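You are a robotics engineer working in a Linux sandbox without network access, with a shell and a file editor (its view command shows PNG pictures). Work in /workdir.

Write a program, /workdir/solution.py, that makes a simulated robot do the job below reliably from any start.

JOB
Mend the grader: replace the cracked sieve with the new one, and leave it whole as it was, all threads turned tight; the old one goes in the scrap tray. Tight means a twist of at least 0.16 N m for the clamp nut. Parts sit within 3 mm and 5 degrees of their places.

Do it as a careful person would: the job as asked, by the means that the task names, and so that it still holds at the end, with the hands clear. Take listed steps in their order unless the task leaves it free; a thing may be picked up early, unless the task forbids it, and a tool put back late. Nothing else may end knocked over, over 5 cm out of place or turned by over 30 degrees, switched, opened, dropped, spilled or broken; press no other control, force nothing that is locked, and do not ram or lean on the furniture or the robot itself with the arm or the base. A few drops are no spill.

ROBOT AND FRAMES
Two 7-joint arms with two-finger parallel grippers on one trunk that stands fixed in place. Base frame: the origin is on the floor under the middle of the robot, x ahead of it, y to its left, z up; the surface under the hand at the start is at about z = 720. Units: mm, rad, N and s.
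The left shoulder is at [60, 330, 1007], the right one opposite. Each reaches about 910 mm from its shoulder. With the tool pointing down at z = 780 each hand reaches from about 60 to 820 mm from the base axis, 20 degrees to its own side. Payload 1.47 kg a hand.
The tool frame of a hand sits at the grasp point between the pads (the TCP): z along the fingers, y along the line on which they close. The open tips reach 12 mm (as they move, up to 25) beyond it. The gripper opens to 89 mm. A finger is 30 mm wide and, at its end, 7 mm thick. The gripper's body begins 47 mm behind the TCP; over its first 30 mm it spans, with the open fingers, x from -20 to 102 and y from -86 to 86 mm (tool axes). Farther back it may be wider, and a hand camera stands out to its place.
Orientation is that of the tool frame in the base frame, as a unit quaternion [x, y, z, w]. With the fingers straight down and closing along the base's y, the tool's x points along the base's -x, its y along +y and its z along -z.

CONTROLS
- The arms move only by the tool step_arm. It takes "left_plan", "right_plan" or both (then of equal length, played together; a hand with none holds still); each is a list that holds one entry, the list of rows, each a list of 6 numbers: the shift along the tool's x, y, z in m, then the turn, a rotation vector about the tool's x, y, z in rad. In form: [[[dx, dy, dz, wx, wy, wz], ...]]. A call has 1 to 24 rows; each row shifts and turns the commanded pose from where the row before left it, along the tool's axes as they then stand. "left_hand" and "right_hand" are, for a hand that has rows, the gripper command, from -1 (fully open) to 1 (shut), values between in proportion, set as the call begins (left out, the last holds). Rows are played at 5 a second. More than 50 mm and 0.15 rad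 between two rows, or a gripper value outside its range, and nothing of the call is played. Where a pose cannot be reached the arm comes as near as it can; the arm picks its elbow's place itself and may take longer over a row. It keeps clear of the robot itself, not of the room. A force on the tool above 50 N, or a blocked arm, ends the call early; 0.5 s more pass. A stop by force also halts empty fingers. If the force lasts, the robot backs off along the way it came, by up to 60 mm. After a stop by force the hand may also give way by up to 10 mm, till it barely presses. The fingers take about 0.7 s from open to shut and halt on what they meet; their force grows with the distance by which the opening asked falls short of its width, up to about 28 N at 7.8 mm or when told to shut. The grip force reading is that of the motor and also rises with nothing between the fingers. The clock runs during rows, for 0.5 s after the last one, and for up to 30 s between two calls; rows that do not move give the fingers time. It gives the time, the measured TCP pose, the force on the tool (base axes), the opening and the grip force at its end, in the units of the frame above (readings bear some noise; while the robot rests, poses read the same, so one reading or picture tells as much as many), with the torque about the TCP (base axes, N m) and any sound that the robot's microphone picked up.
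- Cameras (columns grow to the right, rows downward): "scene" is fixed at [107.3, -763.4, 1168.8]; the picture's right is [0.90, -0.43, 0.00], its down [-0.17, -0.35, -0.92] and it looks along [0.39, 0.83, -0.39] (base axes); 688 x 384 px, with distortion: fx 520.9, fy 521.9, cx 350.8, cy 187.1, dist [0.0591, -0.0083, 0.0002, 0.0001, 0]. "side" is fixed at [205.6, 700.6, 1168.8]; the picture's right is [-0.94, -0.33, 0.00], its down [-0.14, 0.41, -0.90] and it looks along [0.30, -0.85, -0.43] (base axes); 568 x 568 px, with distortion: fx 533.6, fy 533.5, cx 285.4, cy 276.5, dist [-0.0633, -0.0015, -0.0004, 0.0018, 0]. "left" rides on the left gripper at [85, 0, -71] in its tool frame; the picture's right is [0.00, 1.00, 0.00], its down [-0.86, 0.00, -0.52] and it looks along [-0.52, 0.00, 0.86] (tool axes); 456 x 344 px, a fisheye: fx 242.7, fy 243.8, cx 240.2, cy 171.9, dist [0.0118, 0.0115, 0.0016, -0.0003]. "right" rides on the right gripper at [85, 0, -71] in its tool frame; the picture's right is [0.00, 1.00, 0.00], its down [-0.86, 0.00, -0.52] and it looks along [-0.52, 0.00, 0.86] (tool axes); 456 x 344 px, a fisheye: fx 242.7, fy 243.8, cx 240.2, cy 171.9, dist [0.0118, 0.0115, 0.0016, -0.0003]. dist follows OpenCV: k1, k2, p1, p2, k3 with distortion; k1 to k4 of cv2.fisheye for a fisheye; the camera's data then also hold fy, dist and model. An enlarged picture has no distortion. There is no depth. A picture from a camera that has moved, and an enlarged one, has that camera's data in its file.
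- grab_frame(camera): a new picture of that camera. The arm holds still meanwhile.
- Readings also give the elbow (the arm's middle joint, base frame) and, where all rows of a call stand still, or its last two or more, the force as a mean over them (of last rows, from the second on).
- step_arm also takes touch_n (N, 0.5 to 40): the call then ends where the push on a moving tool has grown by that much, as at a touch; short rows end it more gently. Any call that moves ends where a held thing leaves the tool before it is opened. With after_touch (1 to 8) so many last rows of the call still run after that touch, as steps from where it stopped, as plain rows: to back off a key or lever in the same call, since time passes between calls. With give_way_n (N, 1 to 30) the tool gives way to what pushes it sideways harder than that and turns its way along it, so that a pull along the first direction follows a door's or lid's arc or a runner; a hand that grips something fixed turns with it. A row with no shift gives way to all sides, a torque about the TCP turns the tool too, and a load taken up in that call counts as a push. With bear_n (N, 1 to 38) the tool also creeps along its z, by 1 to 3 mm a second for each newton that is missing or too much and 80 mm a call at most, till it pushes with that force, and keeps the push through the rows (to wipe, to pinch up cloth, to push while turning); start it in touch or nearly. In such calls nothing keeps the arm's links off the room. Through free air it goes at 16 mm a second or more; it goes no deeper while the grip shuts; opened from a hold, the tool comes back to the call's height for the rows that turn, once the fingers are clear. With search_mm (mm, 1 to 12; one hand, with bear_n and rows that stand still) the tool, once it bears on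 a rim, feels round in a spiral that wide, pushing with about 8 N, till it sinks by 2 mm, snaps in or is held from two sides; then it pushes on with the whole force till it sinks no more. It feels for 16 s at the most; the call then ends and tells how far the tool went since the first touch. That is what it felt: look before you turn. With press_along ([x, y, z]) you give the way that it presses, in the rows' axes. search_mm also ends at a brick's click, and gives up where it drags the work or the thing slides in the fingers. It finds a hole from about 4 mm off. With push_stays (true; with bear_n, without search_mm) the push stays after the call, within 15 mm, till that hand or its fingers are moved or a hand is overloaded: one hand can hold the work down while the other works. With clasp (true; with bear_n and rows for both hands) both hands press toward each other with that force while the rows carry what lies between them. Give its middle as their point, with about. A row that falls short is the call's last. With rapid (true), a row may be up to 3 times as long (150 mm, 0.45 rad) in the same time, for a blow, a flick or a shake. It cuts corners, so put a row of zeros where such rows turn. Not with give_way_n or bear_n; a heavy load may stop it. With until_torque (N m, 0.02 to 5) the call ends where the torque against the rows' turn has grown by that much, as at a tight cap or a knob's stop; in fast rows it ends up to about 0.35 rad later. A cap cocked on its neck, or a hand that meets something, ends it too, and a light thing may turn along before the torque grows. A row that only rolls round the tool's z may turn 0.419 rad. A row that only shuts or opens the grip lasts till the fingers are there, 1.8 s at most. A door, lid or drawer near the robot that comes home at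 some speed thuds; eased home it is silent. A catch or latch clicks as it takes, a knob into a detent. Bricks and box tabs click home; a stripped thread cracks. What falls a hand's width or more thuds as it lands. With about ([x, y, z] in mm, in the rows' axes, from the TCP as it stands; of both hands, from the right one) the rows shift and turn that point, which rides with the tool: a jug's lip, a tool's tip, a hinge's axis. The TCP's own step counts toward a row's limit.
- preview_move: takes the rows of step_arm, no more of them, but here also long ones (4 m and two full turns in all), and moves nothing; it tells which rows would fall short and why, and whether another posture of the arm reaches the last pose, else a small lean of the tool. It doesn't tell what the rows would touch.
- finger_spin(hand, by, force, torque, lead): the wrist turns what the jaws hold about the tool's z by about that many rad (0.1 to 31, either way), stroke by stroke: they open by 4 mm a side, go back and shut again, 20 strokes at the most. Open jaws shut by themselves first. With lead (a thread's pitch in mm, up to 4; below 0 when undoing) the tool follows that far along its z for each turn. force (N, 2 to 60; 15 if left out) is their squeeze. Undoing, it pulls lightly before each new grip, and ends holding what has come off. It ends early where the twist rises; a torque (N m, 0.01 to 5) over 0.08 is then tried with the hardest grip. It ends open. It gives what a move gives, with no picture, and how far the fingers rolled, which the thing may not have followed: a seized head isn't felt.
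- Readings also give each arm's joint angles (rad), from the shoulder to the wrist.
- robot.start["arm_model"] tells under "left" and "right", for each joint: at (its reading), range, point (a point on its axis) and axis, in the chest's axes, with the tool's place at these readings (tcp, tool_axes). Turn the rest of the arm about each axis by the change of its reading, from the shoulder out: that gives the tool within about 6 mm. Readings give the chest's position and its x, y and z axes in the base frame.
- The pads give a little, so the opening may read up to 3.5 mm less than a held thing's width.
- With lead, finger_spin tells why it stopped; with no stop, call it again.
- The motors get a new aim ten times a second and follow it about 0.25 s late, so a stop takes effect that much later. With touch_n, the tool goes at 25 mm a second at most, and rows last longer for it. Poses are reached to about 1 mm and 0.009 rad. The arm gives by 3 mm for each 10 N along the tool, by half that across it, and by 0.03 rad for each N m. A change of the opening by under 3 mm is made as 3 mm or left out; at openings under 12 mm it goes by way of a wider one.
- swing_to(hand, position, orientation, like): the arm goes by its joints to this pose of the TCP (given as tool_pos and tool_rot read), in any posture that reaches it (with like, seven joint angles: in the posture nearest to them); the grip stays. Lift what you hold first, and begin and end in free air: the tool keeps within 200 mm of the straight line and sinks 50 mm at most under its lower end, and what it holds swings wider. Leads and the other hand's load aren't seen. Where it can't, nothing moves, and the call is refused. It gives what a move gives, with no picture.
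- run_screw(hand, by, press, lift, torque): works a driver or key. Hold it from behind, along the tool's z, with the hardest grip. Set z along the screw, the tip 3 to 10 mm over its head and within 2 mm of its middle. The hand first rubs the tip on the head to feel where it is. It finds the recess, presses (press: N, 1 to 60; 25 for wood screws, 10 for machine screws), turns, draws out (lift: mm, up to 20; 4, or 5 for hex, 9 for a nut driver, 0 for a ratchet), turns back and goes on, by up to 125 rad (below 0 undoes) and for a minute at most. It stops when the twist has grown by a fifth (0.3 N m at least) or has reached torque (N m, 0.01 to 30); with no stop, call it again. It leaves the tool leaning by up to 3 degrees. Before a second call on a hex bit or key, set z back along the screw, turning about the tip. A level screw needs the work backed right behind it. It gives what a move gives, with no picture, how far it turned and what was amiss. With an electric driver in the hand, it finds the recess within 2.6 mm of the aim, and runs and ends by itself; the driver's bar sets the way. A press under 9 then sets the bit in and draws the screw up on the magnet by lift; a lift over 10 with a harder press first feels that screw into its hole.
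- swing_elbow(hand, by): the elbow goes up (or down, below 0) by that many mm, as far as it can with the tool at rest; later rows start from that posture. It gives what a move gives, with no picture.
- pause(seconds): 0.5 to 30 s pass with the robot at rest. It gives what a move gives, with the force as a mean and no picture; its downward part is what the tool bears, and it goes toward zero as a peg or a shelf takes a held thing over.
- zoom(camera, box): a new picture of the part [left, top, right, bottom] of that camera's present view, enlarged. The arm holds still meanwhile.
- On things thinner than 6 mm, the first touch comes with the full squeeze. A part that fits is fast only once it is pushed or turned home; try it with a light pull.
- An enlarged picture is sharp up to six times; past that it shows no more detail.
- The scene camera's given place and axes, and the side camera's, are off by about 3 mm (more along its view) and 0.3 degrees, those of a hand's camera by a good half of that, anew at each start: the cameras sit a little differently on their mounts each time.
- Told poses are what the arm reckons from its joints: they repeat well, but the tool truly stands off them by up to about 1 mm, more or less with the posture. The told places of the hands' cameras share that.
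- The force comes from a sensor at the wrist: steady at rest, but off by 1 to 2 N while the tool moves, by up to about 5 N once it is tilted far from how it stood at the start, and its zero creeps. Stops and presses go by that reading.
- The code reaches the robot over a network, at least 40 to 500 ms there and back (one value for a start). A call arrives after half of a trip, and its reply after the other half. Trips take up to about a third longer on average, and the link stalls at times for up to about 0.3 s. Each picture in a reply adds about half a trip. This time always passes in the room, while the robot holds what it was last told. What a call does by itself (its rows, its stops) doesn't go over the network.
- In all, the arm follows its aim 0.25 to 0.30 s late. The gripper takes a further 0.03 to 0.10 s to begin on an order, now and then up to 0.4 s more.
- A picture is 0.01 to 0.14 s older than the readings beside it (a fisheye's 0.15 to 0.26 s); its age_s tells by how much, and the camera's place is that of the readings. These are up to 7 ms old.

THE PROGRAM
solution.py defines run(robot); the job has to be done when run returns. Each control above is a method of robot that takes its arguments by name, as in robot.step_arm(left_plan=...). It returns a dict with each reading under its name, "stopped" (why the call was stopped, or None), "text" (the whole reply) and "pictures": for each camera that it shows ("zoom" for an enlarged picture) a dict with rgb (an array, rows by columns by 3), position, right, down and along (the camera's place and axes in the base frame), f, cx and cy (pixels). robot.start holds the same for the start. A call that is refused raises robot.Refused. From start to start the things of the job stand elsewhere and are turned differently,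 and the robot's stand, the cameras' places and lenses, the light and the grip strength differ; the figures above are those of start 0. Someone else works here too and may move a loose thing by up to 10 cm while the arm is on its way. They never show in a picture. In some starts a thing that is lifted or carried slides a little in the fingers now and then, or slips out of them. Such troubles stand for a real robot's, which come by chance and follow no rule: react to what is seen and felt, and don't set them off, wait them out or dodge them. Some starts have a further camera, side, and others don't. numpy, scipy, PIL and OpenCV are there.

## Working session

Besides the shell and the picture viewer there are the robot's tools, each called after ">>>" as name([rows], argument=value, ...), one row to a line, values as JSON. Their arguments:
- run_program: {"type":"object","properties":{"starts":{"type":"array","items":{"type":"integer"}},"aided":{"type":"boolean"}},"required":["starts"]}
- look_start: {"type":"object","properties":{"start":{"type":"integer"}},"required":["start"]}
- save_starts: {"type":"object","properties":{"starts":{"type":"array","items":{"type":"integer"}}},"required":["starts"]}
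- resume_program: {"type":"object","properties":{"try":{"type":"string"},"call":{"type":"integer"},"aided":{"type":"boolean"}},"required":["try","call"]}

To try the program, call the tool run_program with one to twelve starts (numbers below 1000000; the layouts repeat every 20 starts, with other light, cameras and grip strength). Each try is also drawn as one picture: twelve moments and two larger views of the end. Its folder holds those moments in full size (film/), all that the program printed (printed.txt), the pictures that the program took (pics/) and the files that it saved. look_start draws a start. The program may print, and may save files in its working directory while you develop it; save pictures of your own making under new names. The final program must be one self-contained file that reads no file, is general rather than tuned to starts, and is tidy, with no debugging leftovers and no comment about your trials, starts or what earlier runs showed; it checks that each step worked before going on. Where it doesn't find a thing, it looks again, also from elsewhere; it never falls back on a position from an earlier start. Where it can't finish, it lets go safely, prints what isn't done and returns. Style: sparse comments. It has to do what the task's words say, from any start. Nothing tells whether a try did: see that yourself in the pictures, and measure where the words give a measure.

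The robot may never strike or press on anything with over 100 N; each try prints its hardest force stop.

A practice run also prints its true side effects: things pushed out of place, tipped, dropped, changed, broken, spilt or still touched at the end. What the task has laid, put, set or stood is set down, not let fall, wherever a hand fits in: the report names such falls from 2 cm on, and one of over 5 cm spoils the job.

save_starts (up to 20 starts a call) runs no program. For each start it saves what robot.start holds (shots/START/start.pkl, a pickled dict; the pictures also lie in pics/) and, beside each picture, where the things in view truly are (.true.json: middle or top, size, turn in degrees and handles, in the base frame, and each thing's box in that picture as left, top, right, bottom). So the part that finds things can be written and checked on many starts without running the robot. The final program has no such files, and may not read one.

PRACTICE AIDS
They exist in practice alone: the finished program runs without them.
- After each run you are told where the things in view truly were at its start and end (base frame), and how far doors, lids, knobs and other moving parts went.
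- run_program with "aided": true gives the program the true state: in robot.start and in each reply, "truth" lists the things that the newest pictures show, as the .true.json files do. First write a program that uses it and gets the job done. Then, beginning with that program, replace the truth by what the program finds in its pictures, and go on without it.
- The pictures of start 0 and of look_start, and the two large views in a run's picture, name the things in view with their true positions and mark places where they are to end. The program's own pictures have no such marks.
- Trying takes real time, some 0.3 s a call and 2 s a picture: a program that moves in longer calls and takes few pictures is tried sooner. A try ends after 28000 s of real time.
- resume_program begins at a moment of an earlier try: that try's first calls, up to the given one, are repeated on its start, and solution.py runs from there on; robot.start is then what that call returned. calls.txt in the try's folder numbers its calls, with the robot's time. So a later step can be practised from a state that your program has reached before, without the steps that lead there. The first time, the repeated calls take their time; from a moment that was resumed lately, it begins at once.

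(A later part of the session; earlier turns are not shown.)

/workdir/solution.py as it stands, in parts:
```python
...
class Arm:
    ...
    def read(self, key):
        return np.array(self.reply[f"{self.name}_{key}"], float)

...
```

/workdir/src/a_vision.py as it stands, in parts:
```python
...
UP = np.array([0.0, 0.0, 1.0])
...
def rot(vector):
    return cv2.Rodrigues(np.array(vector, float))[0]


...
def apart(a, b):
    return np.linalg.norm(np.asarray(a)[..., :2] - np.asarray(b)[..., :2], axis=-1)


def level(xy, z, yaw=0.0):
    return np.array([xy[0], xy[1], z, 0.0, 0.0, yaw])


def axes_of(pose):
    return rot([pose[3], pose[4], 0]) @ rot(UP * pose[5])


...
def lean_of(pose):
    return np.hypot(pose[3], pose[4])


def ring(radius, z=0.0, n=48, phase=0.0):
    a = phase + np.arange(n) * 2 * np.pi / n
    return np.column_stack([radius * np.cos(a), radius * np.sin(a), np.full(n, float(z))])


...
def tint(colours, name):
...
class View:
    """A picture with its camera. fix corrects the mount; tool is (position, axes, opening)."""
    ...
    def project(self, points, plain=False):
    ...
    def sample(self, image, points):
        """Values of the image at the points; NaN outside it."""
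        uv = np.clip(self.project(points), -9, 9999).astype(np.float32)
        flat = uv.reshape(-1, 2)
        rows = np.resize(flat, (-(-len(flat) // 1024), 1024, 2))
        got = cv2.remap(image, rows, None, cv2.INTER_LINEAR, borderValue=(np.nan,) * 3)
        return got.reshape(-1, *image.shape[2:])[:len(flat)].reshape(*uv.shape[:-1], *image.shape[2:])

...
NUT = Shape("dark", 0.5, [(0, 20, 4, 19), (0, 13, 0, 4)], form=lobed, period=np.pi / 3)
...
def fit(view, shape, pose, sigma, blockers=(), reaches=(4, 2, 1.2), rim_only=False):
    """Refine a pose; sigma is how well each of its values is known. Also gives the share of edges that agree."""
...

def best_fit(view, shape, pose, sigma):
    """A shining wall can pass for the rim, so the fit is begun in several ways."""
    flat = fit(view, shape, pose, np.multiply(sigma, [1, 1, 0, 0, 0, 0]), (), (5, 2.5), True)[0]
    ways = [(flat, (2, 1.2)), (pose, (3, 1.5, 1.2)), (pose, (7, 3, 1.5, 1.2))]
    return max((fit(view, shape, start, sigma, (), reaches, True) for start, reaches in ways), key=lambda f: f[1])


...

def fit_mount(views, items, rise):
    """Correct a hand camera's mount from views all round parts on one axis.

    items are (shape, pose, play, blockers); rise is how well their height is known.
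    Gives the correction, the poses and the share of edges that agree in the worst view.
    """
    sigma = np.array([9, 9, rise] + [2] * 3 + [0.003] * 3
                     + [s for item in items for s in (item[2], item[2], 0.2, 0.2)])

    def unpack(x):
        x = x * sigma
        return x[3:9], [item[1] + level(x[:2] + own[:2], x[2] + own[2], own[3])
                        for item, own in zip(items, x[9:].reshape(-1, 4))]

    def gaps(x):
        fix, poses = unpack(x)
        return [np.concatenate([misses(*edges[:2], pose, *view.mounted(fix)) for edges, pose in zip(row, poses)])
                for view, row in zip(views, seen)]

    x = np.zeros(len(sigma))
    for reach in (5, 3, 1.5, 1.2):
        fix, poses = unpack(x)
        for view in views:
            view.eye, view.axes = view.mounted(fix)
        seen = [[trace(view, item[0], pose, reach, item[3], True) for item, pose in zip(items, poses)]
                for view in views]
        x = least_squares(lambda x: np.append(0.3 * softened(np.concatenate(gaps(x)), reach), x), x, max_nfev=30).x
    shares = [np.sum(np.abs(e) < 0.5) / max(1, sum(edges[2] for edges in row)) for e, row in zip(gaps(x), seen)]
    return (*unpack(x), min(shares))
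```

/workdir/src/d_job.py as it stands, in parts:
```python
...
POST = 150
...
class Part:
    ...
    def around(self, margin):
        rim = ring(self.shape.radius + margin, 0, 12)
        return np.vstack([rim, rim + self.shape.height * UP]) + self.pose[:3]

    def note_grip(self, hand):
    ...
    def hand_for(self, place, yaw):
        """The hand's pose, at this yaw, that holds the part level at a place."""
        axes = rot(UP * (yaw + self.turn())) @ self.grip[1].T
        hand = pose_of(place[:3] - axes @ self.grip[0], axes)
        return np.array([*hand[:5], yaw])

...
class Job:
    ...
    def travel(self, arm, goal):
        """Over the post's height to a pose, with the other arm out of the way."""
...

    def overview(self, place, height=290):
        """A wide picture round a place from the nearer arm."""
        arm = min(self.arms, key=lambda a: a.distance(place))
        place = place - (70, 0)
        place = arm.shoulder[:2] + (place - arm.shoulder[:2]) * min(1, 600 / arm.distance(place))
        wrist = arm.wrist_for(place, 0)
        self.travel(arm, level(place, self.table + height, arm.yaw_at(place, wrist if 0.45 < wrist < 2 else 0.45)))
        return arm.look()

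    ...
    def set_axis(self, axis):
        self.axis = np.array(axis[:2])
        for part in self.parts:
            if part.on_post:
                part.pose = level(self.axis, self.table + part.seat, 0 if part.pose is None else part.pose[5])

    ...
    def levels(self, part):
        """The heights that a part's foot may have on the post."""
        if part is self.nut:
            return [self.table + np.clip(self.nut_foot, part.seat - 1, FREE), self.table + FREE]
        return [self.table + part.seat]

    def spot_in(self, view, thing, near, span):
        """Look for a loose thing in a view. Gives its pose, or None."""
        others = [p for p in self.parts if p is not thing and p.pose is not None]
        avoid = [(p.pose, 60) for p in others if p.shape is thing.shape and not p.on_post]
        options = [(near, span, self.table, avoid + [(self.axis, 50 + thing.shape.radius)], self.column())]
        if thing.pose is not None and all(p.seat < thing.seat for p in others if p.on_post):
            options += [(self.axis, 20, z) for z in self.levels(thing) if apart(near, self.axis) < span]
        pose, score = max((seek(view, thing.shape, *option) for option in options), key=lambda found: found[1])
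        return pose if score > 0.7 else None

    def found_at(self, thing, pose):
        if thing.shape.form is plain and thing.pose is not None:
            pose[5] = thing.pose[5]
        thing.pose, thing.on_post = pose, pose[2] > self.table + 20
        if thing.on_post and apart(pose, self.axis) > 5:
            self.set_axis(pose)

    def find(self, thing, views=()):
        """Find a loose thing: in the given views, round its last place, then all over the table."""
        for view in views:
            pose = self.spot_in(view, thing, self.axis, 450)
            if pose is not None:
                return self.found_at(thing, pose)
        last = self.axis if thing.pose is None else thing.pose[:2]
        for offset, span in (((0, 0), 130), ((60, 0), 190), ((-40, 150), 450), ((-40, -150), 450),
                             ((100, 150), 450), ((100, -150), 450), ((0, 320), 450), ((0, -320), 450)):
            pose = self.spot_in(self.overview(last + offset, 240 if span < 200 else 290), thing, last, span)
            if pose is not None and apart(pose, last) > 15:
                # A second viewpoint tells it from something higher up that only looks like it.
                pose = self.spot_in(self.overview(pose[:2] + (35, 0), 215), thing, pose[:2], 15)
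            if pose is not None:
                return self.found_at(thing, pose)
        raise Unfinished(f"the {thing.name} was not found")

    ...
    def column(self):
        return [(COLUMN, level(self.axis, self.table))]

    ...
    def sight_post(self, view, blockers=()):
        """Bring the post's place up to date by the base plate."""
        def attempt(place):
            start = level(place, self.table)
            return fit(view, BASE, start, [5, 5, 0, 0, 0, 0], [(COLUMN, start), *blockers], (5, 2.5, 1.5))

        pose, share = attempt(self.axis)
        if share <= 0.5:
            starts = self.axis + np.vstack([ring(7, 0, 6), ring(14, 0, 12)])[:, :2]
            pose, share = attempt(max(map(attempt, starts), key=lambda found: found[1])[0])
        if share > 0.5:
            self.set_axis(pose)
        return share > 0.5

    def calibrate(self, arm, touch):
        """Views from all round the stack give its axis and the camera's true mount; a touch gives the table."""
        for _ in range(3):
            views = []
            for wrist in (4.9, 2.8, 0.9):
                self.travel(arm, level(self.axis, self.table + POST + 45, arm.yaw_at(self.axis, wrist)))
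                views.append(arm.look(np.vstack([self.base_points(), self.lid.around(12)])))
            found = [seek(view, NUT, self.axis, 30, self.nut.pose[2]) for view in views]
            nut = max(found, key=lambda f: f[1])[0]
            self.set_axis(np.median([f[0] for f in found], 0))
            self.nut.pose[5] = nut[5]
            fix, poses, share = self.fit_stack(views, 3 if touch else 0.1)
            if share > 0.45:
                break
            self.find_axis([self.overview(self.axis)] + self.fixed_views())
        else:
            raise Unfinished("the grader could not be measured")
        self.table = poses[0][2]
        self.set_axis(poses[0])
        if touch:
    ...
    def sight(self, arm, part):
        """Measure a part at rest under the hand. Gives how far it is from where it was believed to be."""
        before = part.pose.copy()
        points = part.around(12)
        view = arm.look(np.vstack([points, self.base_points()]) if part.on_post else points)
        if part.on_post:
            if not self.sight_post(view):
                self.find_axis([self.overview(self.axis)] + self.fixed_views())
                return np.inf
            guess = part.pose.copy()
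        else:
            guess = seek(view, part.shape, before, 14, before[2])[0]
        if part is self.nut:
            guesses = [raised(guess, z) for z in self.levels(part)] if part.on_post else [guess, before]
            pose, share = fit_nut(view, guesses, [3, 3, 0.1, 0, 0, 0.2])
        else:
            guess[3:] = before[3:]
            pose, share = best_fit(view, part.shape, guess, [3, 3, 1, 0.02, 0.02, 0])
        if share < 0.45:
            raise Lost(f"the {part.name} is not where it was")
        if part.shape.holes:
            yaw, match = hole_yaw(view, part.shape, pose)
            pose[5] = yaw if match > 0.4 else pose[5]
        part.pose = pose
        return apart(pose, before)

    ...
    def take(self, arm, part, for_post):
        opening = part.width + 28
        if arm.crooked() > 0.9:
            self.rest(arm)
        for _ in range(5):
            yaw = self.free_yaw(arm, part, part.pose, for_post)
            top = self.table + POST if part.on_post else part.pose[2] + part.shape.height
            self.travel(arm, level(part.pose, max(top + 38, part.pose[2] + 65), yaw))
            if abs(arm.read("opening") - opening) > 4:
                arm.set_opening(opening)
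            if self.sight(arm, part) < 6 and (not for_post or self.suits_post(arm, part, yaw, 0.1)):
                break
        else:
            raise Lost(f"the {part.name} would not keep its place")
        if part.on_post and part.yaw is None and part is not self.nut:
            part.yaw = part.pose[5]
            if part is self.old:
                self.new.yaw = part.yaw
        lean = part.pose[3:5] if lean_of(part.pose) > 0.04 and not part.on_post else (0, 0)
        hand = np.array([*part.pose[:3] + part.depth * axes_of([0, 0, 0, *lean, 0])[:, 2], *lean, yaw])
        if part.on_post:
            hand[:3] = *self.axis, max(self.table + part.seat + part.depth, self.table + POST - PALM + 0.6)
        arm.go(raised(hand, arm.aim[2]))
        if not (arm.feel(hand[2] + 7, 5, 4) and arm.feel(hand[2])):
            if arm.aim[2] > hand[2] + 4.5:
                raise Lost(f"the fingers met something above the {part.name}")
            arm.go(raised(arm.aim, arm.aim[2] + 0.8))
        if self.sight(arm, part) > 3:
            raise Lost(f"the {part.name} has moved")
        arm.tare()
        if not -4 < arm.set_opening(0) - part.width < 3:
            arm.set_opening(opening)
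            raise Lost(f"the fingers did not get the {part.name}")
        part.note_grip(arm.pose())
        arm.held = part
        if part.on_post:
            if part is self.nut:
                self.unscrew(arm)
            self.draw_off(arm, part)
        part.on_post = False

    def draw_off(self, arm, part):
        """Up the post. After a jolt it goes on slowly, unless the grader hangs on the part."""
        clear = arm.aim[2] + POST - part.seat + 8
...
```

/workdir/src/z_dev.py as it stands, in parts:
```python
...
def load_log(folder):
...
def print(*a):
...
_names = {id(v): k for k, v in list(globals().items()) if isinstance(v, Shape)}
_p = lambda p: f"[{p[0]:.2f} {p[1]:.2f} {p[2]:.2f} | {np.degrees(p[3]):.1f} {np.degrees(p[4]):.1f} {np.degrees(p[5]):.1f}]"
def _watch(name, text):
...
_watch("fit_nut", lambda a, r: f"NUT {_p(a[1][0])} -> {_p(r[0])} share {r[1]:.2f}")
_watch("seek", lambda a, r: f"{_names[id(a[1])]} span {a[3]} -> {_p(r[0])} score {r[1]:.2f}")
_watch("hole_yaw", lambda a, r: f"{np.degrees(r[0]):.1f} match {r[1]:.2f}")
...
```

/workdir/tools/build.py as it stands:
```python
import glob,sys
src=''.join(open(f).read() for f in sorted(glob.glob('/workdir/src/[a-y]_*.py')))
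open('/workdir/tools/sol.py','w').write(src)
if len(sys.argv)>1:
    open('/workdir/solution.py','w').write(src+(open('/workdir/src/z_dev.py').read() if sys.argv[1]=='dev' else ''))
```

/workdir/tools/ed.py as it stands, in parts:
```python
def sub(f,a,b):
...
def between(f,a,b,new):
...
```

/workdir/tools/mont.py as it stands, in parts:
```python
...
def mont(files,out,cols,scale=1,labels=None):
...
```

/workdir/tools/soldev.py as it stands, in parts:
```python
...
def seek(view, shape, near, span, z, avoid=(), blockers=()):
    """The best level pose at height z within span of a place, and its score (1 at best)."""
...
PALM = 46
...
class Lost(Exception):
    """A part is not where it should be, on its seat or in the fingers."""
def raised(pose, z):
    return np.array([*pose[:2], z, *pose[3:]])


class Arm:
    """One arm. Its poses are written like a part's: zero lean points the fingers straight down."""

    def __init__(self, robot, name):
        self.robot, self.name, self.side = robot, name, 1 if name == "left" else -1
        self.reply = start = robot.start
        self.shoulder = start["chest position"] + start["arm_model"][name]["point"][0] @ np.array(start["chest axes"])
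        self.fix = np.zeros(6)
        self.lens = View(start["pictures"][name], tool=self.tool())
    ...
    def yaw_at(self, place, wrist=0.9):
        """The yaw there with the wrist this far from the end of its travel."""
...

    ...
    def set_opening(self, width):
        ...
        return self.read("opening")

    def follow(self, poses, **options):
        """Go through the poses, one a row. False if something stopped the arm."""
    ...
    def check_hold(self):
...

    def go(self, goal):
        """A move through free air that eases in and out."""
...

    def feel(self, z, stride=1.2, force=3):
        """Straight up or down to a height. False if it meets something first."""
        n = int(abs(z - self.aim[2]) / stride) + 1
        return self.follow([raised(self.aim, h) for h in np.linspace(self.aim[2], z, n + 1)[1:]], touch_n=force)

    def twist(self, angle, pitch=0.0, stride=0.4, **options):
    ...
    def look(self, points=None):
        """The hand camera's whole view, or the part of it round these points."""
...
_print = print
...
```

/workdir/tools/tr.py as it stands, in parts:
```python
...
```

```bash
cd /workdir; cp -r src src_030; python - <<'EOF'
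import sys; sys.path.insert(0,'tools')
from ed import *
between('a_vision.py','def best_fit(','def fit_mount(','''def best_of(fits):
    return max(fits, key=lambda found: found[1])


def best_fit(view, shape, pose, sigma):
    """A shining wall can pass for the rim, so the fit is begun in several ways."""
    flat = fit(view, shape, pose, np.multiply(sigma, [1, 1, 0, 0, 0, 0]), (), (5, 2.5), True)[0]
    ways = [(flat, (2, 1.2)), (pose, (3, 1.5, 1.2)), (pose, (7, 3, 1.5, 1.2))]
    return best_of(fit(view, shape, start, sigma, (), reaches, True) for start, reaches in ways)


def fit_nut(view, poses, sigma):
    """The best fit from any of the poses, each tried with the lobes turned four ways."""
    starts = [pose + level((0, 0), 0, turn) for pose in poses for turn in np.arange(4) * NUT.period / 4]
    return best_of(fit(view, NUT, start, sigma) for start in starts)


def fit_fallen(view, shape, pose, blockers):
    """A round part that seems to stand at a level pose may lean on something, or lie on top of it."""
    middle = pose[:3] + shape.high * UP
    ray = (view.eye - middle) / (view.eye - middle)[2]
    ways = [(np.zeros(3), rise) for rise in (0, 12, 24)]
    ways += [(lean, 52 * np.sin(angle)) for angle in (0.15, 0.33, 0.5) for lean in ring(angle, 0, 8)]
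    starts = [[*middle + rise * ray - shape.high * rot(lean)[:, 2], *lean[:2], pose[5]] for lean, rise in ways]
    fits = [fit(view, shape, start, [8, 8, 8, 0.15, 0.15, 0], blockers, (12, 6, 3, 1.5), True) for start in starts]
    return max(fits, key=lambda found: found[1] - 0.2 * lean_of(found[0]))


''')
sub('c_arm.py','''    def feel(self, z, stride=1.2, force=3):
        """Straight up or down to a height. False if it meets something first."""
        n = int(abs(z - self.aim[2]) / stride) + 1
        return self.follow([raised(self.aim, h) for h in np.linspace(self.aim[2], z, n + 1)[1:]], touch_n=force)
''','''    def creep(self, goal, stride=1.2, force=3):
        """Gently to a pose. False if it meets something first."""
        n = int(np.linalg.norm((goal - self.aim)[:3]) / stride) + 1
        return self.follow(np.linspace(self.aim, goal, n + 1)[1:], touch_n=force)

    def feel(self, z, *pace):
        return self.creep(raised(self.aim, z), *pace)
''')
sub('c_arm.py','''class Arm:''','''def backed(pose, distance):
    return pose + [*distance * axes_of(pose)[:, 2], 0, 0, 0]


class Arm:''')
sub('d_job.py','''        return np.vstack([rim, rim + self.shape.height * UP]) + self.pose[:3]
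''','''        return np.vstack([rim, rim + self.shape.height * UP]) @ axes_of(self.pose).T + self.pose[:3]
''')
sub('d_job.py','''    def overview(self, place, height=290):
        """A wide picture round a place from the nearer arm."""''','''    def overview(self, place, height=290, points=None):
        """A picture round a place from the nearer arm."""''')
sub('d_job.py','''wrist if 0.45 < wrist < 2 else 0.45)))
        return arm.look()''','''wrist if 0.45 < wrist < 2 else 0.45)))
        return arm.look(points)''')
sub('d_job.py','''    def spot_in(self, view, thing, near, span):''','''    def spot_in(self, view, thing, near, span, least=0.7):''')
sub('d_job.py','''        pose, score = max((seek(view, thing.shape, *option) for option in options), key=lambda found: found[1])
        return pose if score > 0.7 else None
''','''        pose, score = best_of(seek(view, thing.shape, *option) for option in options)
        return pose if score > least else None

    def confirm(self, thing, pose):
        """A second viewpoint tells a thing from a look-alike, and shows how a round part lies."""
        if thing.shape.form is not plain or pose[2] > self.table + 60:
            return self.spot_in(self.overview(pose[:2] + (35, 0), 215), thing, pose[:2], 15)
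        view = self.overview(pose[:2] + (70, 0), 200, pose[:3] + 20 * UP + ring(115))
        pose, share = fit_fallen(view, thing.shape, seek(view, thing.shape, pose, 30, self.table)[0], self.column())
        return pose if share > 0.55 else None
''')
sub('d_job.py','''        thing.pose, thing.on_post = pose, pose[2] > self.table + 20
''','''        thing.pose, thing.on_post = pose, pose[2] > self.table + 60
''')
sub('d_job.py','''            pose = self.spot_in(self.overview(last + offset, 240 if span < 200 else 290), thing, last, span)
            if pose is not None and apart(pose, last) > 15:
                # A second viewpoint tells it from something higher up that only looks like it.
                pose = self.spot_in(self.overview(pose[:2] + (35, 0), 215), thing, pose[:2], 15)
            if pose is not None:
''','''            pose = self.spot_in(self.overview(last + offset, 240 if span < 200 else 290), thing, last, span, 0.3)
            if pose is not None and (pose := self.confirm(thing, pose)) is not None:
''')
sub('d_job.py','''            pose, share = attempt(max(map(attempt, starts), key=lambda found: found[1])[0])''','''            pose, share = attempt(best_of(map(attempt, starts))[0])''')
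sub('d_job.py','''            nut = max(found, key=lambda f: f[1])[0]
            self.set_axis(np.median([f[0] for f in found], 0))
            self.nut.pose[5] = nut[5]
''','''            self.set_axis(np.median([f[0] for f in found], 0))
            self.nut.pose[5] = best_of(found)[0][5]
''')
between('d_job.py','''            guess = part.pose.copy()
        else:''','''        if share < 0.45:''','''            guesses = [level(self.axis, z, before[5]) for z in self.levels(part)]
        else:
            guesses = [level(seek(view, part.shape, before, 14, before[2])[0], before[2], before[5]), before]
        if part is self.nut:
            pose, share = fit_nut(view, guesses, [3, 3, 0.1, 0, 0, 0.2])
        else:
            pose, share = best_of(best_fit(view, part.shape, guess, [3, 3, 1, 0.02, 0.02, 0]) for guess in guesses)
''')
between('d_job.py','''            top = self.table + POST if part.on_post else''','''            self.travel(arm, level(part.pose, max''','''            top = self.table + POST if part.on_post else part.around(0)[:, 2].max()
''')
between('d_job.py','''        lean = part.pose[3:5] if''','''        if self.sight(arm, part) > 3:''','''        lean = part.pose[3:5] if lean_of(part.pose) > 0.04 and not part.on_post else (0, 0)
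        hand = backed(np.array([*part.pose[:3], *lean, yaw]), part.depth)
        if part.on_post:
            hand[:3] = *self.axis, max(self.table + part.seat + part.depth, self.table + POST - PALM + 0.6)
        arm.go(backed(hand, arm.aim[2] - hand[2]))
        if not (arm.creep(backed(hand, 7), 5, 4) and arm.creep(hand)):
            if arm.aim[2] > hand[2] + 4.5:
                raise Lost(f"the fingers met something above the {part.name}")
            arm.go(backed(arm.aim, 0.8))
''')
sub('z_dev.py','''_watch("seek",''','''_watch("fit_fallen", lambda a, r: f"{_names[id(a[1])]} {_p(a[2])} -> {_p(r[0])} share {r[1]:.2f}")
_watch("seek",''')
EOF
python tools/build.py dev; cp solution.py tools/soldev.py
cat > tools/views.py <<'EOF'
import sys,time,re; sys.path.insert(0,'/workdir/tools')
import soldev as S, numpy as np, cv2
from scipy.spatial.transform import Rotation
S.REPLAY=True
class X: n=0
S.SPY=X
class Run:
    def __init__(s,d,fixfrom=None):
        s.log=log=S.load_log(d)
        class R: start=log[0][2]
        s.job=S.Job(R); s.fix={}
        cam=None
        for l in open((fixfrom or d)+'/log.txt'):
            if 'calibrate' in l: cam='left' if 'left' in l else 'right'
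            if 'fit_mount' in l:
                v=[float(x) for x in re.findall(r'-?\d+\.\d*',l.split("['")[0])]; s.fix[cam]=np.array(v[:3]+[x/1000 for x in v[3:6]])
    def view(s,n):
        log=s.log; cam=log[n][1]['camera']; r=next(log[m][2] for m in range(n,0,-1) if cam+'_tool_pos' in log[m][2])
        tool=(np.array(r[cam+'_tool_pos']),Rotation.from_quat(r[cam+'_tool_rot']).as_matrix(),r[cam+'_opening'])
        arm=s.job.arms[cam=='right']
        return S.View({**list(log[n][2]['pictures'].values())[0],'position':tool[0]+tool[1]@arm.mount},s.fix.get(cam,np.zeros(6)),tool)
def draw(v,shape=None,pose=None,size=450):
    im=np.ascontiguousarray(v.picture['rgb'][:,:,::-1]); k=size/max(im.shape); im=cv2.resize(im,None,fx=k,fy=k)
    if shape is not None:
        for q in v.project(shape.points[shape.on_rim][::2]@S.axes_of(pose).T+pose[:3]): cv2.circle(im,(int(q[0]*k),int(q[1]*k)),1,(255,0,255),-1)
    return im
EOF
cat > tools/t_fall.py <<'EOF'
from views import *
from mont import mont
r=Run('runs/030_start316'); col=[(S.COLUMN,S.level((507,-50),720.2))]; ims=[]
for n in (196,198,203):
    v=r.view(n); g=S.seek(v,S.YELLOW,(562,-153),30,720.2)[0]; t=time.time(); p,s=S.fit_fallen(v,S.YELLOW,g,col); print(time.time()-t); ims.append(draw(v,S.YELLOW,p))
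mont(ims,'view/a.png',3)
print([t for t in r.log[203][2]['truth'] if t['name']=='new sieve'])
EOF
python tools/t_fall.py; grep "^==" runs/030_start310/log.txt | head -22 | tr '\n' ' '; python tools/tr.py runs/030_start310 | grep -E "\(.*,72[04]," | tail -12
```

```text
 #0 seek YELLOW span 30 -> [566.00 -153.00 720.20 | 0.0 0.0 0.0] score 0.83
 #0 fit_fallen YELLOW [566.00 -153.00 720.20 | 0.0 0.0 0.0] -> [559.22 -153.40 726.68 | 6.7 4.3 0.0] share 0.87
1.4550879001617432
 #0 seek YELLOW span 30 -> [564.00 -153.00 720.20 | 0.0 0.0 0.0] score 1.00
 #0 fit_fallen YELLOW [564.00 -153.00 720.20 | 0.0 0.0 0.0] -> [559.16 -153.08 726.19 | 6.7 4.4 -0.0] share 0.85
1.5010583400726318
 #0 seek YELLOW span 30 -> [560.00 -151.00 720.20 | 0.0 0.0 0.0] score 0.70
 #0 fit_fallen YELLOW [560.00 -151.00 720.20 | 0.0 0.0 0.0] -> [559.18 -153.15 727.74 | 6.8 4.4 -0.0] share 0.81
1.5145559310913086
[{'name': 'new sieve', 'centre': [560.0, -153.0, 740.0], 'size': [112.0, 112.0, 27.0], 'yaw': -45.0, 'tilt': 8, 'foot_top_z': [718.0, 762.0]}]
== #8 t15.4 find ['scrap tray'] == #8 t15.4 find ['new sieve'] == #8 t15.4 calibrate ['right'] == #20 t46.0 calibrate ['left'] == #29 t68.5 take ['left', 'clamp nut', False] == #39 t89.7 unscrew ['left'] == #82 t173.0 lifts_off ['left'] == #91 t187.3 park ['left', 'clamp nut'] == #100 t202.7 take ['left', 'lid', False] == #110 t219.3 park ['left', 'lid'] == #119 t233.5 take ['left', 'red sieve', False] == #129 t251.5 park ['left', 'red sieve'] == #139 t268.3 take ['left', 'cracked sieve', False] == #150 t288.9 scrap ['left', 'cracked sieve'] == #160 t305.0 take ['right', 'new sieve', True] == #171 t323.4 mount ['right', 'new sieve'] == #177 t339.6 seat ['right', 'new sieve'] == #183 t347.9 take ['left', 'red sieve', True] == #196 t371.5 mount ['left', 'red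 sieve'] == #201 t382.5 seat ['left', 'red sieve'] == #207 t391.1 take ['left', 'lid', True] == #217 t404.7 mount ['left', 'lid'] 0 new(508,-163,720,131,0) red(507,50,809,-90,0) lid(507,50,830,-90,0) nut(507,50,859,-90,0) cracked(507,50,788,-90,0) base(507,50,720,-90,0) tray(497,294,720,-126,0)
97 nut(384,-142,720,-126,0)
98 nut(383,-142,720,-126,0)
116 lid(396,-46,720,-97,0)
136 red(379,146,720,-110,0)
157 cracked(500,293,724,-80,0)
217 lid(396,-47,720,-97,0)
237 nut(383,-143,720,-126,0)
```

View /workdir/view/a.png

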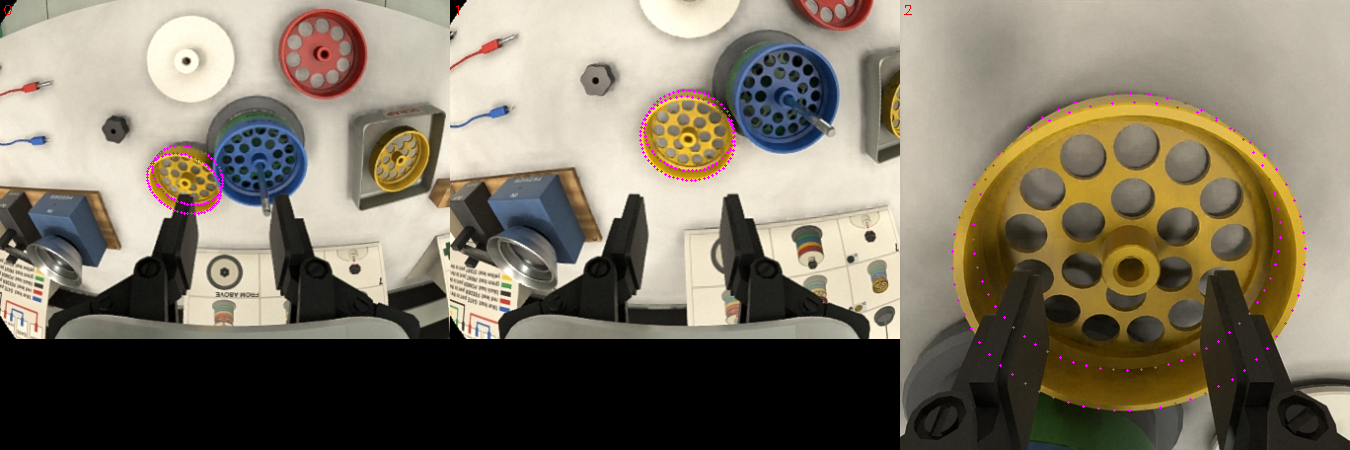

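```bash
cd /workdir; cat > tools/t_col.py <<'EOF'
from views import *
import glob
out={}
for d in sorted(glob.glob('runs/030_*')+glob.glob('runs/029_*')):
    r=Run(d); seen=set()
    for l in open(d+'/log.txt'):
        m=re.match(r" #(\d+) best_fit (\w+) .*-> \[(.*)\] share ([\d.]+)",l)
        if not m or float(m[4])<0.7: continue
        p=np.array([float(x) for x in m[3].replace('|','').split()]); p[3:]=np.radians(p[3:])
        if p[2]>723 or m[2] in seen: continue
        seen.add(m[2]); v=r.view(int(m[1])); sh=getattr(S,m[2]); ax=S.axes_of(p)
        c=np.nanmedian(v.sample(v.log,S.ring(54.5,sh.high)@ax.T+p[:3]),0)
        hub=28 if m[2]=='LID' else 20
        dark=S.tint(v.log,'dark'); b=np.nanmedian(v.sample(dark,S.ring(2,hub)@ax.T+p[:3]))-np.nanmedian(v.sample(dark,S.ring(8.5,hub)@ax.T+p[:3]))
        out.setdefault(m[2],[]).append([S.tint(c,'yellow'),S.tint(c,'red'),b])
for k,v in out.items(): print(k,len(v),np.min(v,0),np.max(v,0))
EOF
python tools/t_col.py
```

```text
LID 24 [-0.1  -0.13  0.62] [0.12 0.06 1.09]
RED 24 [0.02 0.79 0.7 ] [0.17 1.09 1.35]
YELLOW 24 [0.77 0.1  0.76] [1.35 0.24 1.1 ]
```

```bash
cd /workdir; python - <<'EOF'
import sys; sys.path.insert(0,'tools')
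from ed import *
sub('a_vision.py','''def fit_mount(views''','''def looks_right(view, shape, pose):
    """Whether a round part's rim has its colour and its hub shows the dark bore."""
    def seen(radius, z):
        return np.median(view.sample(view.log, ring(radius, z) @ axes_of(pose).T + pose[:3]), 0)

    rim, hub = seen(54.5, shape.high), shape.rings[-1][3]
    colour = next((name for name in ("yellow", "red") if tint(rim, name) > 0.45), "cream")
    return colour == shape.colour and tint(seen(2, hub) - seen(8.5, hub), "dark") > 0.3


def fit_mount(views''')
sub('d_job.py','''        return pose if share > 0.55 else None
''','''        return pose if share > 0.5 and looks_right(view, thing.shape, pose) else None
''')
sub('d_job.py','''        avoid = [(p.pose, 60) for p in others if p.shape is thing.shape and not p.on_post]
''','''        avoid = [(p.pose, 60 if p.shape is thing.shape else 12) for p in others if not p.on_post]
''')
sub('d_job.py','''            self.draw_off(arm, part)
        part.on_post = False
''','''            self.draw_off(arm, part)
        elif lean_of(hand):
            arm.go(backed(arm.aim, 25))
        part.on_post = False
''')
EOF
cat > tools/exp_drop.py <<'EOF'

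REPLAY = ("/workdir/runs/030_start310", 171)
DROPS = {"new sieve": [(441, -91, 100), (389, 76, 100), (393, -167, 100), (507, 20, 164)],
         "red sieve": [(497, 205, 100), (480, 75, 164)],
         "lid": [(400, -120, 100), (420, 250, 100), (507, 85, 164)]}
_mount = Job.mount


def _dropper(self, arm, part):
    if DROPS.get(part.name):
        x, y, h = DROPS[part.name].pop(0)
        print(f"== DROP {part.name} at {x} {y} {h}")
        self.travel(arm, part.hand_for(level((x, y), self.table + h), arm.yaw_at((x, y))))
        arm.set_opening(part.width + 14)
        arm.held = None
        arm.set_opening(0)
        arm.held = part
        arm.check_hold()
    return _mount(self, arm, part)


Job.mount = _dropper
_print0 = print


def print(*a):
    line = " ".join(str(x) for x in a)
    with open("log.txt", "a") as f:
        f.write(line + "\n")
    if not line.startswith((" ", "==")):
        _print(line)
EOF
python tools/build.py dev; cp solution.py tools/soldev.py; cat tools/exp_drop.py >> solution.py; sed -n 168,175p runs/030_start310/calls.txt | cut -c1-150
```

```text
168 319.9 s step_arm
169 321.8 s step_arm
170 321.9 s zoom
171 323.4 s step_arm
172 326.1 s step_arm
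173 331.6 s step_arm
174 333.9 s step_arm
175 334.0 s zoom
```

>>> resume_program(try="030_start310", call=171, aided=true)

```text
start 310: the program ran to its end; ended at 541 s after 107 calls; force stops 0; side effects: none; picture: runs/031_start310/film.png
truly, at the start (base frame, mm): green sieve middle [507.0, 50.0, 759.0], turned -90.0 degrees; blue sieve middle [507.0, 50.0, 780.0], turned -90.0 degrees; new sieve middle [508.0, -163.0, 733.0], turned 131.0 degrees; red sieve middle [507.0, 50.0, 822.0], turned -90.0 degrees; grader lid middle [507.0, 50.0, 844.0], turned -90.0 degrees; clamp nut middle [507.0, 50.0, 869.0], turned -90.0 degrees; cracked sieve middle [507.0, 50.0, 801.0], turned -90.0 degrees; scrap tray top [497.0, 294.0, 724.0], turned -126.0 degrees; grader base middle [507.0, 50.0, 795.0], turned -90.0 degrees; red plug middle [394.0, -296.0, 726.0], turned 0.0 degrees; blue plug middle [488.0, -324.0, 726.0], turned 0.0 degrees; scrap tray middle [497.0, 294.0, 737.0], turned -126.0 degrees; black plug middle [347.0, -406.0, 726.0], turned 0.0 degrees; spindle middle [597.0, 475.0, 765.0], turned -90.0 degrees
truly, at the end (base frame, mm): green sieve middle [507.0, 50.0, 759.0], turned -90.0 degrees; blue sieve middle [507.0, 50.0, 780.0], turned -90.0 degrees; new sieve middle [500.0, 15.0, 842.0], turned 130.0 degrees; red sieve middle [378.0, 145.0, 733.0], turned -111.0 degrees; grader lid middle [395.0, -46.0, 734.0], turned -97.0 degrees; clamp nut middle [381.0, -136.0, 730.0], turned -129.0 degrees; cracked sieve middle [500.0, 293.0, 737.0], turned -80.0 degrees; scrap tray top [497.0, 294.0, 724.0], turned -126.0 degrees; grader base middle [507.0, 50.0, 795.0], turned -90.0 degrees; black plug middle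 [347.0, -406.0, 726.0], turned 0.0 degrees; green plug middle [441.0, -496.0, 726.0], turned 0.0 degrees; red plug middle [394.0, -296.0, 726.0], turned 0.0 degrees; scrap tray middle [497.0, 294.0, 737.0], turned -126.0 degrees; blue plug middle [488.0, -324.0, 726.0], turned 0.0 degrees; leaflet middle [820.0, 126.0, 853.0], turned -91.0 degrees
Looking again: the new sieve has left the fingers.
Looking again: the new sieve has left the fingers.
Looking again: the new sieve has left the fingers.
Looking again: the new sieve has left the fingers.
Stopped: the new sieve was not found.
Not done: new sieve to the post, red sieve to the post, lid to the post, clamp nut to the post
```

```bash
cd /workdir; ls runs/031_start310; sed -n '/DROP/,$p' runs/031_start310/log.txt | grep -v "^   #" | grep -v "^== " | cut -c1-150 | head -70; python tools/tr.py runs/031_start310 | awk '$1>170' | grep -oE "^[0-9]+|new\([^)]*\)" | tr '\n' ' ' | cut -c1-1500
```

```text
calls.txt
film
film.png
log.json
log.txt
pics
printed.txt
solution.py
Looking again: the new sieve has left the fingers.
 #180 seek YELLOW span 130 -> [447.52 -90.72 719.63 | 0.0 0.0 0.0] score 0.93
 #182 seek YELLOW span 30 -> [445.52 -90.72 719.63 | 0.0 0.0 0.0] score 0.98
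 #182 fit_fallen YELLOW [445.52 -90.72 719.63 | 0.0 0.0 0.0] -> [440.78 -90.84 729.76 | 8.5 8.9 0.0] share 0.96
 #187 seek YELLOW span 14 -> [444.78 -90.84 729.76 | 0.0 0.0 0.0] score 0.80
 #187 best_fit YELLOW [444.78 -90.84 729.76 | 0.0 0.0 141.5] -> [440.61 -90.58 730.47 | 8.5 8.9 141.5] share 0.98
 #187 best_fit YELLOW [440.78 -90.84 729.76 | 8.5 8.9 141.5] -> [440.51 -90.58 730.62 | 8.6 9.1 141.5] share 0.98
 #187 hole_yaw 138.5 match 0.86
 #191 seek YELLOW span 14 -> [442.61 -90.58 730.47 | 0.0 0.0 0.0] score 0.74
 #191 best_fit YELLOW [442.61 -90.58 730.47 | 0.0 0.0 138.5] -> [440.44 -90.66 730.42 | 8.4 8.8 138.5] share 0.98
 #191 best_fit YELLOW [440.61 -90.58 730.47 | 8.5 8.9 138.5] -> [440.42 -90.65 730.44 | 8.7 9.0 138.5] share 0.98
 #191 hole_yaw 138.5 match 0.82
Looking again: the new sieve has left the fingers.
 #202 seek YELLOW span 130 -> [392.89 53.74 719.63 | 0.0 0.0 0.0] score 0.97
 #202 seek YELLOW span 20 -> [519.09 42.00 787.63 | 0.0 0.0 0.0] score 0.12
 #204 seek YELLOW span 30 -> [388.89 57.74 719.63 | 0.0 0.0 0.0] score 0.83
 #204 fit_fallen YELLOW [388.89 57.74 719.63 | 0.0 0.0 0.0] -> [382.00 58.50 738.31 | 15.5 1.1 0.0] share 0.96
 #207 seek YELLOW span 14 -> [384.00 56.50 738.31 | 0.0 0.0 0.0] score 0.86
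 #207 best_fit YELLOW [384.00 56.50 738.31 | 0.0 0.0 123.0] -> [382.09 54.88 738.11 | 1.5 -0.4 123.0] share 0.40
 #207 best_fit YELLOW [382.00 58.50 738.31 | 15.5 1.1 123.0] -> [381.74 58.60 738.20 | 15.3 1.0 123.0] share 0.97
 #207 hole_yaw 129.0 match 0.85
 #211 seek YELLOW span 14 -> [383.74 58.60 738.20 | 0.0 0.0 0.0] score 0.72
 #211 best_fit YELLOW [383.74 58.60 738.20 | 0.0 0.0 129.0] -> [382.31 54.36 737.72 | 1.6 -0.4 129.0] share 0.41
 #211 best_fit YELLOW [381.74 58.60 738.20 | 15.3 1.0 129.0] -> [381.72 58.84 738.82 | 14.9 1.2 129.0] share 0.99
 #211 hole_yaw 130.0 match 0.82
Looking again: the new sieve has left the fingers.
 #223 seek YELLOW span 130 -> [403.28 -178.84 719.63 | 0.0 0.0 0.0] score 0.95
 #225 seek YELLOW span 30 -> [401.28 -176.84 719.63 | 0.0 0.0 0.0] score 0.99
 #225 fit_fallen YELLOW [401.28 -176.84 719.63 | 0.0 0.0 0.0] -> [396.33 -175.18 731.19 | 12.6 6.6 -0.0] share 0.96
 #229 seek YELLOW span 14 -> [400.33 -179.18 731.19 | 0.0 0.0 0.0] score 0.68
 #229 best_fit YELLOW [400.33 -179.18 731.19 | 0.0 0.0 109.6] -> [398.79 -179.68 732.61 | 2.0 1.5 109.6] share 0.38
 #229 best_fit YELLOW [396.33 -175.18 731.19 | 12.6 6.6 109.6] -> [396.62 -175.40 731.75 | 12.6 6.7 109.6] share 1.00
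 #229 hole_yaw 106.6 match 0.85
 #233 seek YELLOW span 14 -> [400.62 -177.40 731.75 | 0.0 0.0 0.0] score 0.69
 #233 best_fit YELLOW [400.62 -177.40 731.75 | 0.0 0.0 106.6] -> [398.42 -177.48 733.83 | 3.1 -0.2 106.6] share 0.48
 #233 best_fit YELLOW [396.62 -175.40 731.75 | 12.6 6.7 106.6] -> [396.35 -175.48 731.80 | 12.6 6.7 106.6] share 1.00
 #233 hole_yaw 106.6 match 0.83
Looking again: the new sieve has left the fingers.
 #243 seek YELLOW span 130 -> [635.32 24.29 719.63 | 0.0 0.0 0.0] score 0.45
 #243 seek YELLOW span 20 -> [511.09 38.00 787.63 | 0.0 0.0 0.0] score 0.44
 #245 seek YELLOW span 30 -> [635.32 54.29 719.63 | 0.0 0.0 0.0] score 0.11
 #245 fit_fallen YELLOW [635.32 54.29 719.63 | 0.0 0.0 0.0] -> [622.95 31.45 749.29 | -9.9 -3.0 0.0] share 0.12
 #247 seek YELLOW span 190 -> [603.32 4.29 719.63 | 0.0 0.0 0.0] score 0.52
 #247 seek YELLOW span 20 -> [499.09 32.00 787.63 | 0.0 0.0 0.0] score 0.49
 #249 seek YELLOW span 30 -> [587.32 -3.71 719.63 | 0.0 0.0 0.0] score 0.22
 #249 fit_fallen YELLOW [587.32 -3.71 719.63 | 0.0 0.0 0.0] -> [544.86 13.32 746.74 | -22.5 22.4 -0.0] share 0.50
 #251 seek YELLOW span 450 -> [648.32 -30.71 719.63 | 0.0 0.0 0.0] score 0.52
 #251 seek YELLOW span 20 -> [515.09 32.00 787.63 | 0.0 0.0 0.0] score 0.30
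 #254 seek YELLOW span 30 -> [664.32 -18.71 719.63 | 0.0 0.0 0.0] score 0.01
 #254 fit_fallen YELLOW [664.32 -18.71 719.63 | 0.0 0.0 0.0] -> [654.54 -19.69 730.34 | 3.7 7.8 -0.0] share 0.28
 #256 seek YELLOW span 450 -> [546.32 380.29 719.63 | 0.0 0.0 0.0] score 0.29
 #256 seek YELLOW span 20 -> [515.09 36.00 787.63 | 0.0 0.0 0.0] score 0.65
 #259 seek YELLOW span 15 -> [515.09 36.00 719.63 | 0.0 0.0 0.0] score 0.00
 #261 seek YELLOW span 450 -> [579.32 -27.71 719.63 | 0.0 0.0 0.0] score 0.40
 #261 seek YELLOW span 20 -> [495.09 40.00 787.63 | 0.0 0.0 0.0] score 0.27
 #265 seek YELLOW span 30 -> [571.32 -5.71 719.63 | 0.0 0.0 0.0] score 0.26
 #265 fit_fallen YELLOW [571.32 -5.71 719.63 | 0.0 0.0 0.0] -> [556.86 -7.39 744.37 | -4.4 5.5 0.0] share 0.21
 #267 seek YELLOW span 450 -> [834.32 155.29 719.63 | 0.0 0.0 0.0] score 0.26
 #267 seek YELLOW span 20 -> [519.09 34.00 787.63 | 0.0 0.0 0.0] score 0.40
 #270 seek YELLOW span 15 -> [519.09 34.00 719.63 | 0.0 0.0 0.0] score 0.00
 #272 seek YELLOW span 450 -> [573.32 464.29 719.63 | 0.0 0.0 0.0] score 0.29
 #272 seek YELLOW span 20 -> [501.09 32.00 787.63 | 0.0 0.0 0.0] score 0.06
 #275 seek YELLOW span 450 -> [648.32 -405.71 719.63 | 0.0 0.0 0.0] score 0.28
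 #275 seek YELLOW span 20 -> [511.09 36.00 787.63 | 0.0 0.0 0.0] score 0.78
 #278 seek YELLOW span 15 -> [511.09 36.00 719.63 | 0.0 0.0 0.0] score 0.00
 #278 seek YELLOW span 20 -> [505.09 32.00 787.63 | 0.0 0.0 0.0] score 0.44
Stopped: the new sieve was not found.
Not done: new sieve to the post, red sieve to the post, lid to the post, clamp nut to the post
172 new(509,-164,886,130,0) 173 new(441,-91,886,142,0) 174 new(441,-91,820,142,0) 175 new(443,-93,718,139,12) 193 new(446,-97,742,139,12) 194 new(447,-97,874,139,13) 195 new(390,76,887,124,0) 196 new(389,76,820,124,0) 197 new(382,55,718,130,15) 213 new(383,48,743,130,15) 214 new(383,48,868,130,15) 215 new(393,-167,887,109,0) 216 new(393,-167,819,109,0) 217 new(398,-178,716,106,14) 235 new(401,-184,740,106,14) 236 new(401,-183,871,106,14) 237 new(507,21,883,120,0) 238 new(513,15,816,132,32) 239 new(505,14,769,140,59) 240 new(503,6,826,119,23) 241 new(500,15,768,130,59) 
```

View /workdir/runs/031_start310/film.png

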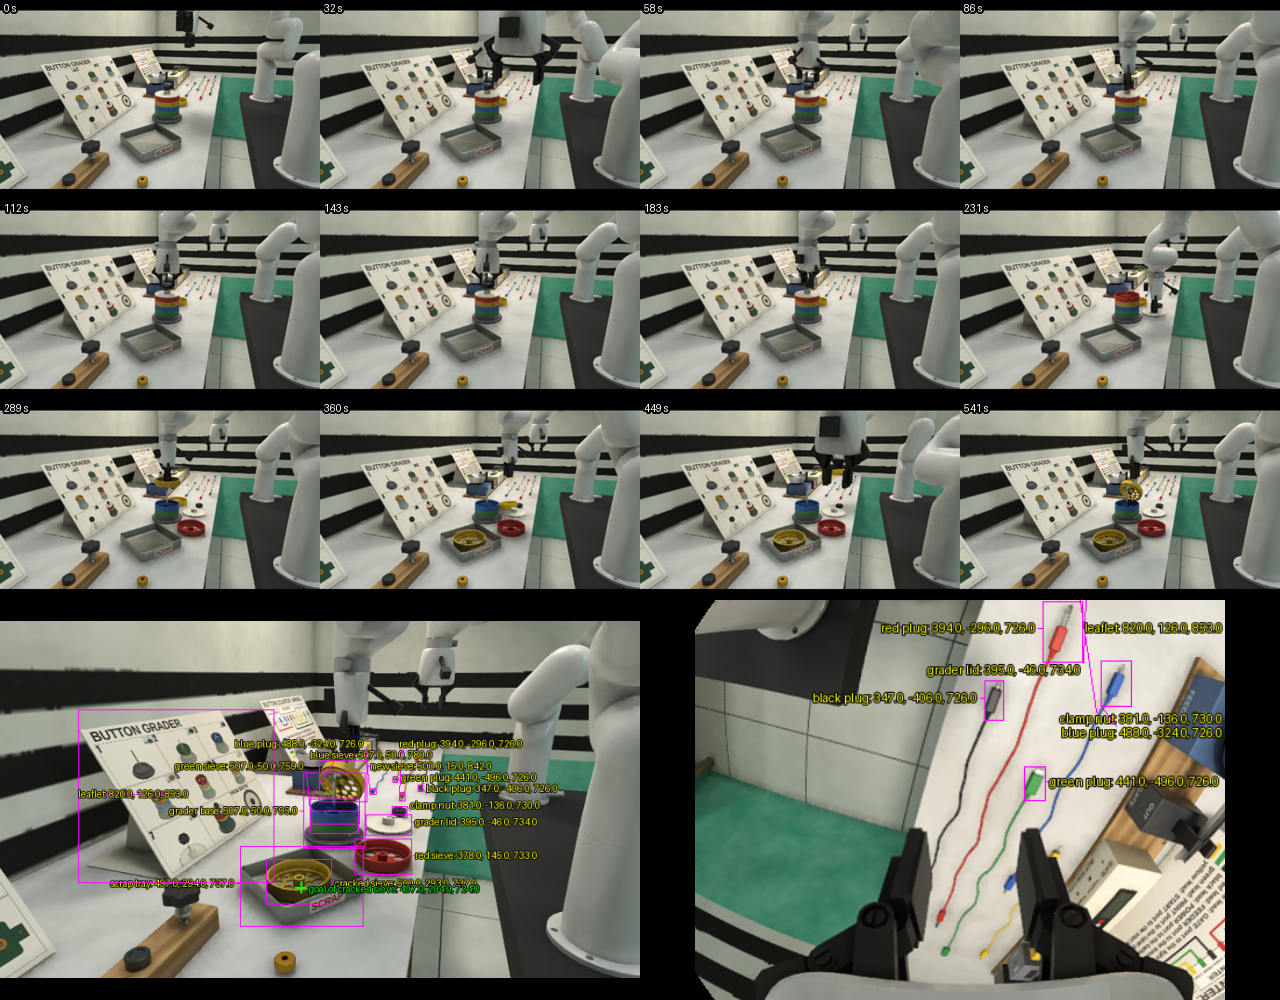

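```bash
cd /workdir; python - <<'EOF'
s=open('tools/exp_drop.py').read()
i=s.index('DROPS = '); j=s.index('_mount = ')
s=s[:i]+'''DROPS = {"new sieve": [(540, -55, 100)],
         "red sieve": [(470, 200, 100), (500, 290, 100)],
         "lid": [(400, -120, 100), (420, 240, 100), (430, -20, 100), (507, 5, 164)]}
'''+s[j:]
open('tools/exp_drop.py','w').write(s)
EOF
python tools/build.py dev; cat tools/exp_drop.py >> solution.py
```

```text
(no output)
```

>>> resume_program(try="030_start310", call=171, aided=true)

```text
start 310: the program ran to its end; ended at 835 s after 267 calls; force stops 0; side effects: none; picture: runs/032_start310/film.png
truly, at the start (base frame, mm): green sieve middle [507.0, 50.0, 759.0], turned -90.0 degrees; blue sieve middle [507.0, 50.0, 780.0], turned -90.0 degrees; new sieve middle [508.0, -163.0, 733.0], turned 131.0 degrees; red sieve middle [507.0, 50.0, 822.0], turned -90.0 degrees; grader lid middle [507.0, 50.0, 844.0], turned -90.0 degrees; clamp nut middle [507.0, 50.0, 869.0], turned -90.0 degrees; cracked sieve middle [507.0, 50.0, 801.0], turned -90.0 degrees; scrap tray top [497.0, 294.0, 724.0], turned -126.0 degrees; grader base middle [507.0, 50.0, 795.0], turned -90.0 degrees; red plug middle [394.0, -296.0, 726.0], turned 0.0 degrees; blue plug middle [488.0, -324.0, 726.0], turned 0.0 degrees; scrap tray middle [497.0, 294.0, 737.0], turned -126.0 degrees; black plug middle [347.0, -406.0, 726.0], turned 0.0 degrees; spindle middle [597.0, 475.0, 765.0], turned -90.0 degrees
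truly, at the end (base frame, mm): 
Looking again: the new sieve has left the fingers.
Looking again: the red sieve has left the fingers.
Looking again: the red sieve has left the fingers.
Looking again: the lid has left the fingers.
Looking again: the lid has left the fingers.
Looking again: the lid is not where it was.
Looking again: the fingers met something above the lid.
Looking again: the fingers met something above the lid.
Looking again: the lid is not where it was.
Looking again: the lid is not where it was.
Looking again: the lid has left the fingers.
Looking again: the lid has left the fingers.
Stopped: the lid was not found.
Not done: lid to the post, clamp nut to the post
```

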